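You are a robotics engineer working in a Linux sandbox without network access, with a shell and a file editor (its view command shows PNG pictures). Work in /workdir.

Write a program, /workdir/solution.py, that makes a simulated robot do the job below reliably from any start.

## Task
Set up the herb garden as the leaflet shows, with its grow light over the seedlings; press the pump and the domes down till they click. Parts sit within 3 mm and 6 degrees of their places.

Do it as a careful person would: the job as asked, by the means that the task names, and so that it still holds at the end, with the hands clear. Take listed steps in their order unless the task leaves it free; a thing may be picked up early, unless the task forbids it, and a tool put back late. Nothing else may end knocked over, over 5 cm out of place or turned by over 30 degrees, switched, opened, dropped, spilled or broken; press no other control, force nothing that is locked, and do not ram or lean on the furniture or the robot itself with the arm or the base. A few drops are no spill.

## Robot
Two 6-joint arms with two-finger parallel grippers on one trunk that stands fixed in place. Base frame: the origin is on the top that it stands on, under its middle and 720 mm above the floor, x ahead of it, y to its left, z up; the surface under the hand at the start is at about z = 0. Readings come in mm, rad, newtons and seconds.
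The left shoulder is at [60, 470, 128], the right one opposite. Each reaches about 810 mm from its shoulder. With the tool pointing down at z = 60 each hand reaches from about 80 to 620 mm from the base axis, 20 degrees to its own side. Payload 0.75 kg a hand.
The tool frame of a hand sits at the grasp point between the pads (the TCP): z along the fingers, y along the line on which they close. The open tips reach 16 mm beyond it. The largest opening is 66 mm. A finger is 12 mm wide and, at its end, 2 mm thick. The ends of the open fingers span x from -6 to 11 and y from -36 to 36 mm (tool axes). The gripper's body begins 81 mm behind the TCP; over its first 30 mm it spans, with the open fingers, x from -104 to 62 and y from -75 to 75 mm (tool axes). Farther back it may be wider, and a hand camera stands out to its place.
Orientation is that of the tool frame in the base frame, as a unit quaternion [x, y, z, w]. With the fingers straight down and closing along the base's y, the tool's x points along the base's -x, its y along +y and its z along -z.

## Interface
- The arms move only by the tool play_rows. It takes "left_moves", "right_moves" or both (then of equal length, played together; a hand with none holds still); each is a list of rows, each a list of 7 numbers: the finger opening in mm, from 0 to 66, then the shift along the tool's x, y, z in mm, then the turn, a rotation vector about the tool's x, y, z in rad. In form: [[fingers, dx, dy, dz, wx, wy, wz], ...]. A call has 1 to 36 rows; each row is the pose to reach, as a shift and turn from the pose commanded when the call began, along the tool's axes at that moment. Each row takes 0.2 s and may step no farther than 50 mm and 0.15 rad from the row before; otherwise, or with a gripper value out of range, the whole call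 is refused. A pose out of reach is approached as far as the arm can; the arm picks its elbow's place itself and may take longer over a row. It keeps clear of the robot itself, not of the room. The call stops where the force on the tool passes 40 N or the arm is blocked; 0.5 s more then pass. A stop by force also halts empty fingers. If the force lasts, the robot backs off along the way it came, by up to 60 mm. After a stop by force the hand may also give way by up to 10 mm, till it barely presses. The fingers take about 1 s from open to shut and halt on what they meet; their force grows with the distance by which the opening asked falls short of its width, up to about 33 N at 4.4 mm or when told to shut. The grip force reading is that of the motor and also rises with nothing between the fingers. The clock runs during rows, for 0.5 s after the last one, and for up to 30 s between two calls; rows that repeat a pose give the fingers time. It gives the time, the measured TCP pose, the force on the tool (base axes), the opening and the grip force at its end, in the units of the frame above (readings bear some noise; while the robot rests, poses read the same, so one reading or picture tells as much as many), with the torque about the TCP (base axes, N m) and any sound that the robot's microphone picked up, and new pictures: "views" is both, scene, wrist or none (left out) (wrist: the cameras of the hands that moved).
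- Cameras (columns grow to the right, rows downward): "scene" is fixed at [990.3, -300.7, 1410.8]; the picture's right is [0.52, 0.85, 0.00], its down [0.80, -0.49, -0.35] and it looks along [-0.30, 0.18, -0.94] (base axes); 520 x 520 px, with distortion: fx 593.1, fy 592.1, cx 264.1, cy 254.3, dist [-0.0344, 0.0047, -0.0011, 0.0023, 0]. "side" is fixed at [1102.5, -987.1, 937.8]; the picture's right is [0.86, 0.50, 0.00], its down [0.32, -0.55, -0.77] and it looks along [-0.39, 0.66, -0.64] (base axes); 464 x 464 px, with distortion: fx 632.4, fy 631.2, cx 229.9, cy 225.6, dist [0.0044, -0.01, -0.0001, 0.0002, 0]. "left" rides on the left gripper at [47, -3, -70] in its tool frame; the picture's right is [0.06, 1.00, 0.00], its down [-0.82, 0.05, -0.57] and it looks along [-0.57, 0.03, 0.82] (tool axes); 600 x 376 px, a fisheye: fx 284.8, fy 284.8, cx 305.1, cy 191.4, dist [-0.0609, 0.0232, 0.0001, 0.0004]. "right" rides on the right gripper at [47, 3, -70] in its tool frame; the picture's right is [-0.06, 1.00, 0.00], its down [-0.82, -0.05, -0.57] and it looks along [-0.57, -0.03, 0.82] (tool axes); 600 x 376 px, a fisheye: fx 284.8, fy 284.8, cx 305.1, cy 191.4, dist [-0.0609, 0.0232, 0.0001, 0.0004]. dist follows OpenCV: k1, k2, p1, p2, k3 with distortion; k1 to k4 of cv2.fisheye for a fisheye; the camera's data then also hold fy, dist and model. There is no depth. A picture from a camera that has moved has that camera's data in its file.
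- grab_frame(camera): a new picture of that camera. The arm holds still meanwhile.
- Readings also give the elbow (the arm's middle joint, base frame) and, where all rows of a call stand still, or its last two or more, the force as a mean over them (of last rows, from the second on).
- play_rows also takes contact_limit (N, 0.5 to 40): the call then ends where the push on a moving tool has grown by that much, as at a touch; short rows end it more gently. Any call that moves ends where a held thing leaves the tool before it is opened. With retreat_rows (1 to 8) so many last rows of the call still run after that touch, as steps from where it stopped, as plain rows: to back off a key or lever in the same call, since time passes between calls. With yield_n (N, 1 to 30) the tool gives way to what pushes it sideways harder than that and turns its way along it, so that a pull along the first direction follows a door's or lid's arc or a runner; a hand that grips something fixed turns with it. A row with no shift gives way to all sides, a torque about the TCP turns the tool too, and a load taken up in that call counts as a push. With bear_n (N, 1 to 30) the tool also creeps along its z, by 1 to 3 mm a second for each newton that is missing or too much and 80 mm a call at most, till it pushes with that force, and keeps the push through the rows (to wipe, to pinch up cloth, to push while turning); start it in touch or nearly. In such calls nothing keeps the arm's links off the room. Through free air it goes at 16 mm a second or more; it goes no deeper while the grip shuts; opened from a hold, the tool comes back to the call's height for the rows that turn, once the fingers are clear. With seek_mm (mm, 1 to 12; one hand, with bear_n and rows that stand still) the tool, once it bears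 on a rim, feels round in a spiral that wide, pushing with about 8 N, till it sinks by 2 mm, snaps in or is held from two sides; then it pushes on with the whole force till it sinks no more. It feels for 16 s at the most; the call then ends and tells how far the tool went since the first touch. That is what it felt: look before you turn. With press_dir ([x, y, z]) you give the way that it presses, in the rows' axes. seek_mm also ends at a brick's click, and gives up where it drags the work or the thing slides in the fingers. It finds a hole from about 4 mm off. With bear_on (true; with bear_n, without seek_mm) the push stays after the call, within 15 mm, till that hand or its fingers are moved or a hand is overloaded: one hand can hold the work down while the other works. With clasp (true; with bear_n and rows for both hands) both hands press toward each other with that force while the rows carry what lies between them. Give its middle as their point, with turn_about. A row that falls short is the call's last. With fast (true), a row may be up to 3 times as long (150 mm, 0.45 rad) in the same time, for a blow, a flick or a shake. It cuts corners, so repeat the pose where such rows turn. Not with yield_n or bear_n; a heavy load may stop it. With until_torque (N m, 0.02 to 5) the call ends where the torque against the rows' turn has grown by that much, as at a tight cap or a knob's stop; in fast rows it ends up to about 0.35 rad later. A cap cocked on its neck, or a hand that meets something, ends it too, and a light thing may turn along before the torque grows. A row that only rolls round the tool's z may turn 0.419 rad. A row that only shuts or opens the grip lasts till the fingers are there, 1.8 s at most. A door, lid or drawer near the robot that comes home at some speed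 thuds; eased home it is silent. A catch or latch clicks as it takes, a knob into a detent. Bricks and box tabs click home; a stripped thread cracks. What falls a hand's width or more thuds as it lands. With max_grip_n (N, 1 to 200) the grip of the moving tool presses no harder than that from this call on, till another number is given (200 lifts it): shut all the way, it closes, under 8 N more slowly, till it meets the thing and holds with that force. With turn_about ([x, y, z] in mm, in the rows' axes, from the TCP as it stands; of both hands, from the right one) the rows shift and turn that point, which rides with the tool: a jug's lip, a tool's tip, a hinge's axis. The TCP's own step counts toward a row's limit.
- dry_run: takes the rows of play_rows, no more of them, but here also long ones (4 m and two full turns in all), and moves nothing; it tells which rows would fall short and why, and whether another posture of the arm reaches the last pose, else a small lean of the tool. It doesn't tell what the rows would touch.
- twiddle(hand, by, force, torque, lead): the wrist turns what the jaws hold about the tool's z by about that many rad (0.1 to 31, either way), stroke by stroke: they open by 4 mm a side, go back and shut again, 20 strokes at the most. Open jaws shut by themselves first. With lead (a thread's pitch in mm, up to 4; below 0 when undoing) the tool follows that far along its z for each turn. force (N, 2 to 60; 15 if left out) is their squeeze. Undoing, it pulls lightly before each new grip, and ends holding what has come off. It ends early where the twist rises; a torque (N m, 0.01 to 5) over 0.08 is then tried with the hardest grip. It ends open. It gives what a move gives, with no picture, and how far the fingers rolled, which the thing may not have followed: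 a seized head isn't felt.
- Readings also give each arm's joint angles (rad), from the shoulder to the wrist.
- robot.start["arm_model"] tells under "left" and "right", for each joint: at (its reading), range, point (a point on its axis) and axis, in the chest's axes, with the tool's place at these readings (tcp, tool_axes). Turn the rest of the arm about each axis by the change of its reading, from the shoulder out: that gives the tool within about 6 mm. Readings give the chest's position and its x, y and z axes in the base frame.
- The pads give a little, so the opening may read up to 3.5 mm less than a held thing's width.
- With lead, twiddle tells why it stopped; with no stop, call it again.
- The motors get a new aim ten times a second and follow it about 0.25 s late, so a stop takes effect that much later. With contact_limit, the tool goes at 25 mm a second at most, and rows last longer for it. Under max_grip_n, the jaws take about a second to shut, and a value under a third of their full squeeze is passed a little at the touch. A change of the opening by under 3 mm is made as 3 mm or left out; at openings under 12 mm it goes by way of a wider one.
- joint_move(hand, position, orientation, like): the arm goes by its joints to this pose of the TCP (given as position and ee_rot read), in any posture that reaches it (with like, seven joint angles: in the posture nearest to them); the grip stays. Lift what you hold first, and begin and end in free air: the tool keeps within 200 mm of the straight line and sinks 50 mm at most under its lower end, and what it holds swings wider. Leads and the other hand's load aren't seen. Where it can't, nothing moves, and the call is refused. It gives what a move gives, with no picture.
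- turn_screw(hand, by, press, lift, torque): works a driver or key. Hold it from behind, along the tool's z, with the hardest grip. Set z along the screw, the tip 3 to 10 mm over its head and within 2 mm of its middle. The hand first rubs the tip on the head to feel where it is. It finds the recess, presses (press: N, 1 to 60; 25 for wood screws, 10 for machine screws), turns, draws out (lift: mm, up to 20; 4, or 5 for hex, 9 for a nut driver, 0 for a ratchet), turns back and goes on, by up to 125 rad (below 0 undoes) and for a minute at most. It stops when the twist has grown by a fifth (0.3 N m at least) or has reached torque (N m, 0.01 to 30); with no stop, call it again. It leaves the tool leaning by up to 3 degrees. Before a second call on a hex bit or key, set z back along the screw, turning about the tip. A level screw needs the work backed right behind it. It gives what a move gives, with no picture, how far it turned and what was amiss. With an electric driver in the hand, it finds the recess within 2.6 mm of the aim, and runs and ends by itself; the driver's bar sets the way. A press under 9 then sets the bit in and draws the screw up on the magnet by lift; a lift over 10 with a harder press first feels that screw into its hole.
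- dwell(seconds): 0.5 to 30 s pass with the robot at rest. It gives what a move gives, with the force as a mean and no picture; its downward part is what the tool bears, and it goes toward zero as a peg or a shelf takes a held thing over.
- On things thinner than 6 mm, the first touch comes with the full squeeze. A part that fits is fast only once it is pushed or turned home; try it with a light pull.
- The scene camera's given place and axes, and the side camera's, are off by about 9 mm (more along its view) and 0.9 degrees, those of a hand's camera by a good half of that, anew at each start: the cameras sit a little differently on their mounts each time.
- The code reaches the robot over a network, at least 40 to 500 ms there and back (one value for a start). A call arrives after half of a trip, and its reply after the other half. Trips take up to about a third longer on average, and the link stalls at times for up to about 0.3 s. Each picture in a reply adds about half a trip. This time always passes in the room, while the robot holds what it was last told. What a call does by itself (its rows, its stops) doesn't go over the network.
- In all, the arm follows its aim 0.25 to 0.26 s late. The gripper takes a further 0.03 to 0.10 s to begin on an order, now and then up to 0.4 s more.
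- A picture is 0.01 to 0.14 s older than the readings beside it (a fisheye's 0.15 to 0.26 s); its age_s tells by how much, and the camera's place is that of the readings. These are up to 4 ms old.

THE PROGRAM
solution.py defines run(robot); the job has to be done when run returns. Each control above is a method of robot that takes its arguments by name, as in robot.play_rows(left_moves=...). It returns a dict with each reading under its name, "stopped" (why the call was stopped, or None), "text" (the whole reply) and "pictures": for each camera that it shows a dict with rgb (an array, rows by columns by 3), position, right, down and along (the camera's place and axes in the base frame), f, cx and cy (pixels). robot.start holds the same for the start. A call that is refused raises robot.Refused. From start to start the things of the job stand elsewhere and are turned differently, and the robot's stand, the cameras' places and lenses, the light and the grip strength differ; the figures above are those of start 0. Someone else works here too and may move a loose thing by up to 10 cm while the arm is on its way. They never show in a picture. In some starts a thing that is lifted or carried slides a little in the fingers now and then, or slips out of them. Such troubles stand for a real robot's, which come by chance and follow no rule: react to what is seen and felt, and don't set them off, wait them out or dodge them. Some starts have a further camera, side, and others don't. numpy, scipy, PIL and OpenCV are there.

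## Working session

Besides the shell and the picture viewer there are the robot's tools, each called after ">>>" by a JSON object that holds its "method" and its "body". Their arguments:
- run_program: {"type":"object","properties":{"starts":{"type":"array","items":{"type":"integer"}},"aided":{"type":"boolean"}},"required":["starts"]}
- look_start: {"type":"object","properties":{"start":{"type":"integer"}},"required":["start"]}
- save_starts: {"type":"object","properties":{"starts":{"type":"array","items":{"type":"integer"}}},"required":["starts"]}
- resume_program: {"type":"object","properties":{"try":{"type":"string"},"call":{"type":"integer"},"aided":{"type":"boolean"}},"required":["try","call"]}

Start 0 reads:
time_s: 0.0
left_position: [306.2, 178.8, 237.7]
left_ee_rot: [0.0, 1.0, 0.003, -0.003]
left_ft_force: [-0.6, -0.1, -0.6]
left_wrist_torque: [-0.02, -0.03, 0.01]
left_width: 66.0
left_finger_force: 0.0
left_joint angles: [0.869, 0.082, 0.0, 1.438, 0.0, 1.632, 0.867]
left_elbow: [114.1, 406.1, 422.0]
right_position: [329.9, -128.8, 236.8]
right_ee_rot: [-0.001, 1.0, -0.004, -0.004]
right_ft_force: [-0.8, 0.3, -0.6]
right_wrist_torque: [0.04, -0.02, -0.01]
right_width: 66.0
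right_finger_force: 0.1
right_joint angles: [0.902, 0.278, 0.0, 1.171, 0.0, 1.705, 0.899]
right_elbow: [147.1, -360.0, 399.9]
chest position: [0.2, -0.0, 128.2]
chest axes: [[1.0, -0.0002, 0.0], [0.0002, 1.0, 0.0], [0.0, 0.0, 1.0]]
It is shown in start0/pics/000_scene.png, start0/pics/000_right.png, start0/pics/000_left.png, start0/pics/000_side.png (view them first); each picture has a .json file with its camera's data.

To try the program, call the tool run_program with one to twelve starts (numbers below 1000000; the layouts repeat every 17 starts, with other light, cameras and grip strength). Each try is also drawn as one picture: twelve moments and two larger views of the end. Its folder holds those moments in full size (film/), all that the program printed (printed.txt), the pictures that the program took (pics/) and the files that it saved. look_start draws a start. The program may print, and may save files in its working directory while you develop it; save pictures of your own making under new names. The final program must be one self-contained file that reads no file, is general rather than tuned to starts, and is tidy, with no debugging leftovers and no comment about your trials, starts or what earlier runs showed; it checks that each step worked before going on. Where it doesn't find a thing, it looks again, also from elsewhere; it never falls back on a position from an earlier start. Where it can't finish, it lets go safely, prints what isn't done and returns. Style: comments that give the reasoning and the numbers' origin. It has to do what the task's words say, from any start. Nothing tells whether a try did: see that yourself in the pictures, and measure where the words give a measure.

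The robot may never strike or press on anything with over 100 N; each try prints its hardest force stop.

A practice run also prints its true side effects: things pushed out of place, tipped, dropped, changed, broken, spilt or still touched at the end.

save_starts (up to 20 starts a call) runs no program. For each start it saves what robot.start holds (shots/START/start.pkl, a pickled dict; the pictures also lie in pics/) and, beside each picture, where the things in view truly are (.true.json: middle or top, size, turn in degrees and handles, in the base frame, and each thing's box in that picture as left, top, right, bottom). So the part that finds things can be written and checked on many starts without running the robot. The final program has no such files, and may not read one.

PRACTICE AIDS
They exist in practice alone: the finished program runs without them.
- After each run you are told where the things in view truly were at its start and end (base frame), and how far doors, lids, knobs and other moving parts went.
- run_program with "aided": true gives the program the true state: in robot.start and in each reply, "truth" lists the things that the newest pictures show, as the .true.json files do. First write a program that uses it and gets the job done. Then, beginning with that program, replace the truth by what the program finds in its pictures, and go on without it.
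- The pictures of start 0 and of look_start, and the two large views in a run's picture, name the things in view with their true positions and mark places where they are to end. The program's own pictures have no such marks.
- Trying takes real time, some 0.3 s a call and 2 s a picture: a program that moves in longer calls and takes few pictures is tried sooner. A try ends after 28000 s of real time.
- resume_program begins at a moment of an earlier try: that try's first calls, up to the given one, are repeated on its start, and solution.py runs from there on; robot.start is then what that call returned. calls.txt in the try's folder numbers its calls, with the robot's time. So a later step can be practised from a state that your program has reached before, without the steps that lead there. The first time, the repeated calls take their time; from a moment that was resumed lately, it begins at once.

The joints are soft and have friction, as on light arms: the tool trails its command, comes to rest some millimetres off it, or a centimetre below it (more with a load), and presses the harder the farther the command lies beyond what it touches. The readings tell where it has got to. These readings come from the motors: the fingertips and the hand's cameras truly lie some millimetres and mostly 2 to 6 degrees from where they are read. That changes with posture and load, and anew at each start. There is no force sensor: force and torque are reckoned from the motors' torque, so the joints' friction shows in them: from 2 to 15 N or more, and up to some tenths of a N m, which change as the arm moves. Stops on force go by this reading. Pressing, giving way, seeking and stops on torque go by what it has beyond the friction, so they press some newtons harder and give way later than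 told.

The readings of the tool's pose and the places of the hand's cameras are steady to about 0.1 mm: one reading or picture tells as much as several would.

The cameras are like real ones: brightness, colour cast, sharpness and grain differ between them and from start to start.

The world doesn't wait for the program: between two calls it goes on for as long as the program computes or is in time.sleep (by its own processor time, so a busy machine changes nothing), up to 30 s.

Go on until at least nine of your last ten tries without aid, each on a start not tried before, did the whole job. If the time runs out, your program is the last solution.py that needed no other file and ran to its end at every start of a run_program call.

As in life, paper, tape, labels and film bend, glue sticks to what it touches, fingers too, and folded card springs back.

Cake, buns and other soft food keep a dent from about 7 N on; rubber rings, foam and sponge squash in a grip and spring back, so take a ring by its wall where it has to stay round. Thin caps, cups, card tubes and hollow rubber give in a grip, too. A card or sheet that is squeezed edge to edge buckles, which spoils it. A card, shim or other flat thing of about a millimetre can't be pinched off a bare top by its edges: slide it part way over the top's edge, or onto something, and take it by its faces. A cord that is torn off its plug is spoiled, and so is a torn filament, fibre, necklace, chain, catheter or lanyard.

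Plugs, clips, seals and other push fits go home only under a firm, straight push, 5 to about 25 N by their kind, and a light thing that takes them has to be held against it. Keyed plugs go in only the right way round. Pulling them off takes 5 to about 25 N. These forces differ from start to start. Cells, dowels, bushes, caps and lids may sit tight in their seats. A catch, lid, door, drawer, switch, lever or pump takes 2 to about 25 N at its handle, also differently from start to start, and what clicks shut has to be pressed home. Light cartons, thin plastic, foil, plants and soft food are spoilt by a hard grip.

```bash
cd /workdir; ls -laR . | head -50; cat start0/pics/*.json; nproc; free -g; python3 -c "import cv2, numpy, scipy; print(cv2.__version__, numpy.__version__, scipy.__version__)"
```

```text
.:
total 16
drwxr-xr-x  4 agent agent 4096 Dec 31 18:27 .
drwxr-xr-x 22 root  root  4096 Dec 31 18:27 ..
drwxr-xr-x  2 agent agent 4096 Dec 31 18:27 pics
drwxr-xr-x  3 agent agent 4096 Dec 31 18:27 start0

./pics:
total 8
drwxr-xr-x 2 agent agent 4096 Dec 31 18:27 .
drwxr-xr-x 4 agent agent 4096 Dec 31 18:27 ..

./start0:
total 12
drwxr-xr-x 3 agent agent 4096 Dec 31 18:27 .
drwxr-xr-x 4 agent agent 4096 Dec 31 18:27 ..
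drwxr-xr-x 2 agent agent 4096 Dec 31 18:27 pics

./start0/pics:
total 1360
drwxr-xr-x 2 agent agent   4096 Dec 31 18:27 .
drwxr-xr-x 3 agent agent   4096 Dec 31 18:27 ..
-rw-r--r-- 1 agent agent    271 Jan  1  1970 000_left.json
-rw-r--r-- 1 agent agent 299284 Jan  1  1970 000_left.png
-rw-r--r-- 1 agent agent    272 Jan  1  1970 000_right.json
-rw-r--r-- 1 agent agent 296312 Jan  1  1970 000_right.png
-rw-r--r-- 1 agent agent    275 Jan  1  1970 000_scene.json
-rw-r--r-- 1 agent agent 408725 Jan  1  1970 000_scene.png
-rw-r--r-- 1 agent agent    273 Jan  1  1970 000_side.json
-rw-r--r-- 1 agent agent 353515 Jan  1  1970 000_side.png
{"position": [260.0, 176.1, 307.1], "right": [-0.0573, 0.9983, 0.0078], "down": [0.8202, 0.0426, 0.5704], "along": [0.5691, 0.0391, -0.8213], "f": 284.8, "cx": 305.1, "cy": 191.4, "fy": 284.8, "dist": [-0.0609, 0.0232, 0.0001, 0.0004], "model": "fisheye", "age_s": 0.208}{"position": [283.3, -124.1, 307.3], "right": [0.0594, 0.9982, -0.0103], "down": [0.821, -0.043, 0.5693], "along": [0.5678, -0.0422, -0.8221], "f": 284.8, "cx": 305.1, "cy": 191.4, "fy": 284.8, "dist": [-0.0609, 0.0232, 0.0001, 0.0004], "model": "fisheye", "age_s": 0.203}{"position": [990.3, -300.7, 1410.8], "right": [0.5192, 0.8547, 0.0], "down": [0.7996, -0.4857, -0.3532], "along": [-0.3019, 0.1834, -0.9355], "f": 593.1, "cx": 264.1, "cy": 254.3, "fy": 592.1, "dist": [-0.0344, 0.0047, -0.0011, 0.0023, 0], "model": "radial", "age_s": 0.036}{"position": [1102.5, -987.1, 937.8], "right": [0.8632, 0.5049, 0.0], "down": [0.3231, -0.5524, -0.7684], "along": [-0.3879, 0.6633, -0.6399], "f": 632.4, "cx": 229.9, "cy": 225.6, "fy": 631.2, "dist": [0.0044, -0.01, -0.0001, 0.0002, 0], "model": "radial", "age_s": 0.029}2
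               total        used        free      shared  buff/cache   available
Mem:               3           0           3           0           0           3
Swap:              0           0           0
4.12.0 2.3.5 1.16.1
```

View /workdir/start0/pics/000_scene.png

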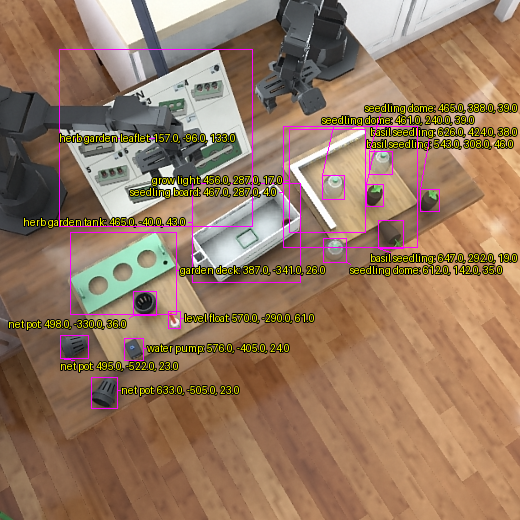

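View /workdir/start0/pics/000_right.png

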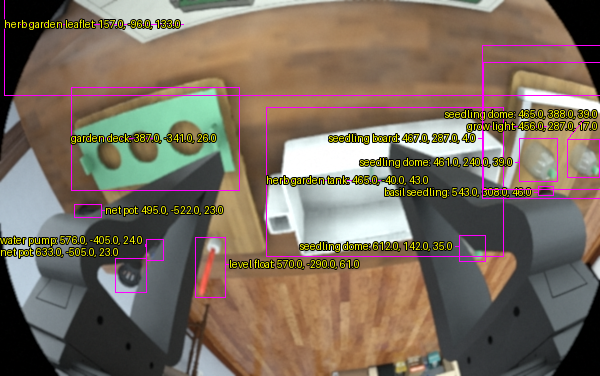

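View /workdir/start0/pics/000_left.png

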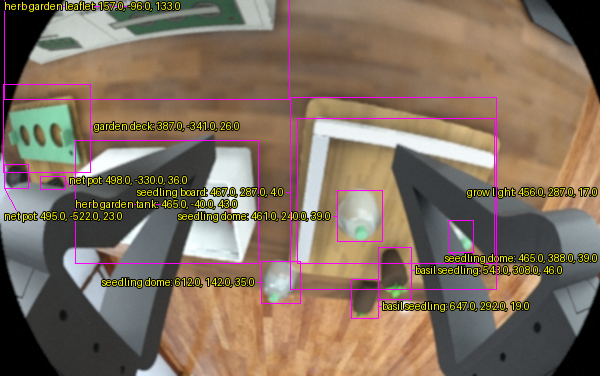

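View /workdir/start0/pics/000_side.png

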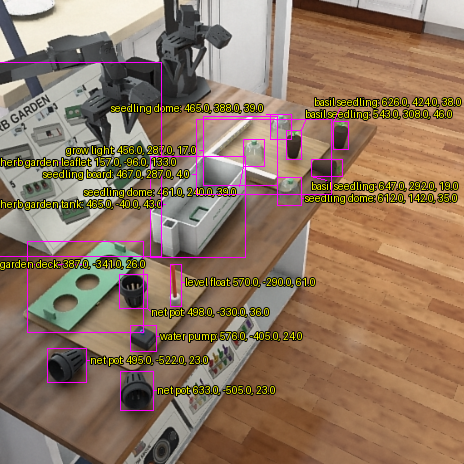

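>>> {"method": "save_starts", "body": {"starts": [0,1,2,3,4,5,6,7,8,9,10,11,12,13,14,15,16]}}

```text
shots/0: start.pkl, pics/000_scene.true.json, pics/000_right.true.json, pics/000_left.true.json, pics/000_side.true.json
shots/1: start.pkl, pics/000_scene.true.json, pics/000_right.true.json, pics/000_left.true.json, pics/000_side.true.json
shots/2: start.pkl, pics/000_scene.true.json, pics/000_right.true.json, pics/000_left.true.json, pics/000_side.true.json
shots/3: start.pkl, pics/000_scene.true.json, pics/000_right.true.json, pics/000_left.true.json, pics/000_side.true.json
shots/4: start.pkl, pics/000_scene.true.json, pics/000_right.true.json, pics/000_left.true.json, pics/000_side.true.json
shots/5: start.pkl, pics/000_scene.true.json, pics/000_right.true.json, pics/000_left.true.json, pics/000_side.true.json
shots/6: start.pkl, pics/000_scene.true.json, pics/000_right.true.json, pics/000_left.true.json, pics/000_side.true.json
shots/7: start.pkl, pics/000_scene.true.json, pics/000_right.true.json, pics/000_left.true.json, pics/000_side.true.json
shots/8: start.pkl, pics/000_scene.true.json, pics/000_right.true.json, pics/000_left.true.json, pics/000_side.true.json
shots/9: start.pkl, pics/000_scene.true.json, pics/000_right.true.json, pics/000_left.true.json, pics/000_side.true.json
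shots/10: start.pkl, pics/000_scene.true.json, pics/000_right.true.json, pics/000_left.true.json, pics/000_side.true.json
shots/11: start.pkl, pics/000_scene.true.json, pics/000_right.true.json, pics/000_left.true.json, pics/000_side.true.json
shots/12: start.pkl, pics/000_scene.true.json, pics/000_right.true.json, pics/000_left.true.json, pics/000_side.true.json
shots/13: start.pkl, pics/000_scene.true.json, pics/000_right.true.json, pics/000_left.true.json, pics/000_side.true.json
shots/14: start.pkl, pics/000_scene.true.json, pics/000_right.true.json, pics/000_left.true.json, pics/000_side.true.json
shots/15: start.pkl, pics/000_scene.true.json, pics/000_right.true.json, pics/000_left.true.json, pics/000_side.true.json
shots/16: start.pkl, pics/000_scene.true.json, pics/000_right.true.json, pics/000_left.true.json, pics/000_side.true.json
```

```bash
cd /workdir; ls shots/0 shots/0/pics; cat shots/0/pics/000_scene.true.json; python3 -c "
import pickle, pprint
d=pickle.load(open('shots/0/start.pkl','rb'))
for k,v in d.items():
    if k=='pictures':
        for c,p in v.items(): print(c,{a:(b if a!='rgb' else b.shape) for a,b in p.items()})
    else: print(k, repr(v))
"
```

```text
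shots/0:
pics
start.pkl

shots/0/pics:
000_left.json
000_left.png
000_left.true.json
000_right.json
000_right.png
000_right.true.json
000_scene.json
000_scene.png
000_scene.true.json
000_side.json
000_side.png
000_side.true.json
{"time_s": 0.0, "things": [{"name": "herb garden tank", "centre": [465.0, -40.0, 43.0], "size": [278.0, 115.0, 85.0], "yaw": 94.0, "tilt": 0, "foot_top_z": [0.0, 85.0], "box": [192, 183, 300, 282]}, {"name": "level float", "centre": [570.0, -290.0, 61.0], "size": [21.0, 21.0, 105.0], "yaw": 90.0, "tilt": 0, "foot_top_z": [8.0, 113.0], "box": [168, 311, 180, 328]}, {"name": "garden deck", "centre": [387.0, -341.0, 26.0], "size": [241.0, 107.0, 22.0], "yaw": 90.0, "tilt": 0, "foot_top_z": [15.0, 37.0], "box": [70, 232, 176, 314]}, {"name": "net pot", "centre": [498.0, -330.0, 36.0], "size": [56.0, 53.0, 55.0], "yaw": -78.0, "tilt": 0, "foot_top_z": [8.0, 63.0], "box": [133, 291, 156, 315]}, {"name": "basil seedling", "centre": [647.0, 292.0, 19.0], "size": [39.0, 39.0, 75.0], "yaw": -87.0, "tilt": 80, "foot_top_z": [-13.0, 51.0], "box": [378, 220, 403, 248]}, {"name": "net pot", "centre": [633.0, -505.0, 23.0], "size": [56.0, 53.0, 55.0], "yaw": -127.0, "tilt": 76, "foot_top_z": [-21.0, 66.0], "box": [91, 377, 117, 408]}, {"name": "basil seedling", "centre": [543.0, 308.0, 46.0], "size": [39.0, 39.0, 75.0], "yaw": 89.0, "tilt": 0, "foot_top_z": [8.0, 83.0], "box": [366, 184, 383, 206]}, {"name": "net pot", "centre": [495.0, -522.0, 23.0], "size": [56.0, 53.0, 55.0], "yaw": 164.0, "tilt": 76, "foot_top_z": [-21.0, 66.0], "box": [60, 335, 88, 358]}, {"name": "basil seedling", "centre": [626.0, 424.0, 38.0], "size": [39.0, 39.0, 75.0], "yaw": -1.0, "tilt": 0, "foot_top_z": [0.0, 75.0], "box": [420, 189, 439, 211]}, {"name": "grow light", "centre": [456.0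, 287.0, 17.0], "size": [237.0, 18.0, 212.0], "yaw": 89.0, "tilt": 90, "foot_top_z": [8.0, 26.0], "box": [289, 129, 365, 232]}, {"name": "water pump", "centre": [576.0, -405.0, 24.0], "size": [40.0, 30.0, 31.0], "yaw": 178.0, "tilt": 0, "foot_top_z": [8.0, 39.0], "box": [124, 338, 143, 360]}, {"name": "seedling dome", "centre": [461.0, 240.0, 39.0], "size": [55.0, 52.0, 61.0], "yaw": 89.0, "tilt": 0, "foot_top_z": [8.0, 69.0], "box": [322, 175, 344, 199]}, {"name": "seedling dome", "centre": [612.0, 142.0, 35.0], "size": [55.0, 52.0, 61.0], "yaw": -75.0, "tilt": 9, "foot_top_z": [-1.0, 70.0], "box": [323, 238, 346, 262]}, {"name": "seedling dome", "centre": [465.0, 388.0, 39.0], "size": [55.0, 52.0, 61.0], "yaw": 89.0, "tilt": 0, "foot_top_z": [8.0, 69.0], "box": [369, 151, 392, 174]}, {"name": "herb garden leaflet", "centre": [157.0, -96.0, 133.0], "size": [420.0, 193.0, 265.0], "yaw": 91.0, "tilt": 0, "foot_top_z": [0.0, 265.0], "box": [59, 49, 252, 226]}, {"name": "seedling board", "centre": [467.0, 287.0, 4.0], "size": [260.0, 280.0, 8.0], "yaw": 89.0, "tilt": 0, "foot_top_z": [0.0, 8.0], "box": [283, 126, 417, 247]}]}stopped None
text 'time_s: 0.0\nleft_position: [306.2, 178.8, 237.7]\nleft_ee_rot: [0.0, 1.0, 0.003, -0.003]\nleft_ft_force: [-0.6, -0.1, -0.6]\nleft_wrist_torque: [-0.02, -0.03, 0.01]\nleft_width: 66.0\nleft_finger_force: 0.0\nleft_joint angles: [0.869, 0.082, 0.0, 1.438, 0.0, 1.632, 0.867]\nleft_elbow: [114.1, 406.1, 422.0]\nright_position: [329.9, -128.8, 236.8]\nright_ee_rot: [-0.001, 1.0, -0.004, -0.004]\nright_ft_force: [-0.8, 0.3, -0.6]\nright_wrist_torque: [0.04, -0.02, -0.01]\nright_width: 66.0\nright_finger_force: 0.1\nright_joint angles: [0.902, 0.278, 0.0, 1.171, 0.0, 1.705, 0.899]\nright_elbow: [147.1, -360.0, 399.9]\nchest position: [0.2,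 -0.0, 128.2]\nchest axes: [[1.0, -0.0002, 0.0], [0.0002, 1.0, 0.0], [0.0, 0.0, 1.0]]'
time_s 0.0
left_position [306.2, 178.8, 237.7]
left_ee_rot [0.0, 1.0, 0.003, -0.003]
left_ft_force [-0.6, -0.1, -0.6]
left_wrist_torque [-0.02, -0.03, 0.01]
left_width 66.0
left_finger_force 0.0
left_joint angles [0.869, 0.082, 0.0, 1.438, 0.0, 1.632, 0.867]
left_elbow [114.1, 406.1, 422.0]
right_position [329.9, -128.8, 236.8]
right_ee_rot [-0.001, 1.0, -0.004, -0.004]
right_ft_force [-0.8, 0.3, -0.6]
right_wrist_torque [0.04, -0.02, -0.01]
right_width 66.0
right_finger_force 0.1
right_joint angles [0.902, 0.278, 0.0, 1.171, 0.0, 1.705, 0.899]
right_elbow [147.1, -360.0, 399.9]
chest position [0.2, -0.0, 128.2]
chest axes [[1.0, -0.0002, 0.0], [0.0002, 1.0, 0.0], [0.0, 0.0, 1.0]]
scene {'position': array([ 990.3, -300.7, 1410.8]), 'right': array([0.5192, 0.8547, 0.    ]), 'down': array([ 0.7996, -0.4857, -0.3532]), 'along': array([-0.3019,  0.1834, -0.9355]), 'f': 593.1, 'cx': 264.1, 'cy': 254.3, 'fy': 592.1, 'dist': array([-0.0344,  0.0047, -0.0011,  0.0023,  0.    ]), 'model': 'radial', 'age_s': 0.036, 'rgb': (520, 520, 3)}
right {'position': array([ 283.3, -124.1,  307.3]), 'right': array([ 0.0594,  0.9982, -0.0103]), 'down': array([ 0.821 , -0.043 ,  0.5693]), 'along': array([ 0.5678, -0.0422, -0.8221]), 'f': 284.8, 'cx': 305.1, 'cy': 191.4, 'fy': 284.8, 'dist': array([-0.0609,  0.0232,  0.0001,  0.0004]), 'model': 'fisheye', 'age_s': 0.203, 'rgb': (376, 600, 3)}
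left {'position': array([260. , 176.1, 307.1]), 'right': array([-0.0573,  0.9983,  0.0078]), 'down': array([0.8202, 0.0426, 0.5704]), 'along': array([ 0.5691,  0.0391, -0.8213]), 'f': 284.8, 'cx': 305.1, 'cy': 191.4, 'fy': 284.8, 'dist': array([-0.0609,  0.0232,  0.0001,  0.0004]), 'model': 'fisheye', 'age_s': 0.208, 'rgb': (376, 600, 3)}
side {'position': array([1102.5, -987.1,  937.8]), 'right': array([0.8632, 0.5049, 0.    ]), 'down': array([ 0.3231, -0.5524, -0.7684]), 'along': array([-0.3879,  0.6633, -0.6399]), 'f': 632.4, 'cx': 229.9, 'cy': 225.6, 'fy': 631.2, 'dist': array([ 0.0044, -0.01  , -0.0001,  0.0002,  0.    ]), 'model': 'radial', 'age_s': 0.029, 'rgb': (464, 464, 3)}
arm_model {'left': {'at': [0.86917, 0.08168, 0.0, 1.43867, -0.00017, 1.63136, 0.8683], 'range': [[-3.05433, 3.05433], [-1.81514, 1.22173], [0.0, 0.0], [0.03491, 3.10669], [-3.05433, 3.05433], [-1.8326, 2.19911], [-3.05433, 3.05433]], 'point': [[60.0, 470.0, -48.0], [60.0, 470.0, 0.0], [60.0, 470.0, 0.0], [114.1, 406.0, 294.2], [243.0, 253.4, 304.3], [307.5, 177.2, 309.4], [306.8, 178.0, 204.6]], 'axis': [[0.0, 0.0, -1.0], [0.7638, 0.6455, 0.0], [0.0, 0.0, 0.0], [0.7638, 0.6455, 0.0], [-0.6447, 0.7628, -0.0506], [0.7638, 0.6455, 0.0002], [0.0062, -0.0077, 1.0]], 'slides': [False, False, False, False, False, False, False], 'tcp': [306.3, 178.7, 109.6], 'tool_axes': [[-1.0, 0.0001, 0.0054], [0.0001, 1.0, 0.0077], [-0.0054, 0.0077, -1.0]]}, 'right': {'at': [0.90181, 0.27838, 0.0, 1.17112, 0.00035, 1.70431, 0.8985], 'range': [[-3.05433, 3.05433], [-1.81514, 1.22173], [0.0, 0.0], [0.03491, 3.10669], [-3.05433, 3.05433], [-1.8326, 2.19911], [-3.05433, 3.05433]], 'point': [[60.0, -470.0, -48.0], [60.0, -470.0, 0.0], [60.0, -470.0, 0.0], [146.6, -360.4, 272.1], [269.8, -204.7, 296.3], [331.3, -126.8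, 308.4], [330.5, -127.8, 203.7]], 'axis': [[0.0, 0.0, 1.0], [-0.7844, 0.6202, 0.0], [0.0, 0.0, 0.0], [-0.7844, 0.6202, 0.0], [0.6157, 0.7786, 0.121], [-0.7844, 0.6202, 0.0004], [-0.0079, -0.0094, -0.9999]], 'slides': [False, False, False, False, False, False, False], 'tcp': [329.8, -128.7, 108.7], 'tool_axes': [[-1.0, -0.0025, 0.0071], [-0.0025, 1.0, -0.0093], [-0.0071, -0.0094, -0.9999]]}}
```

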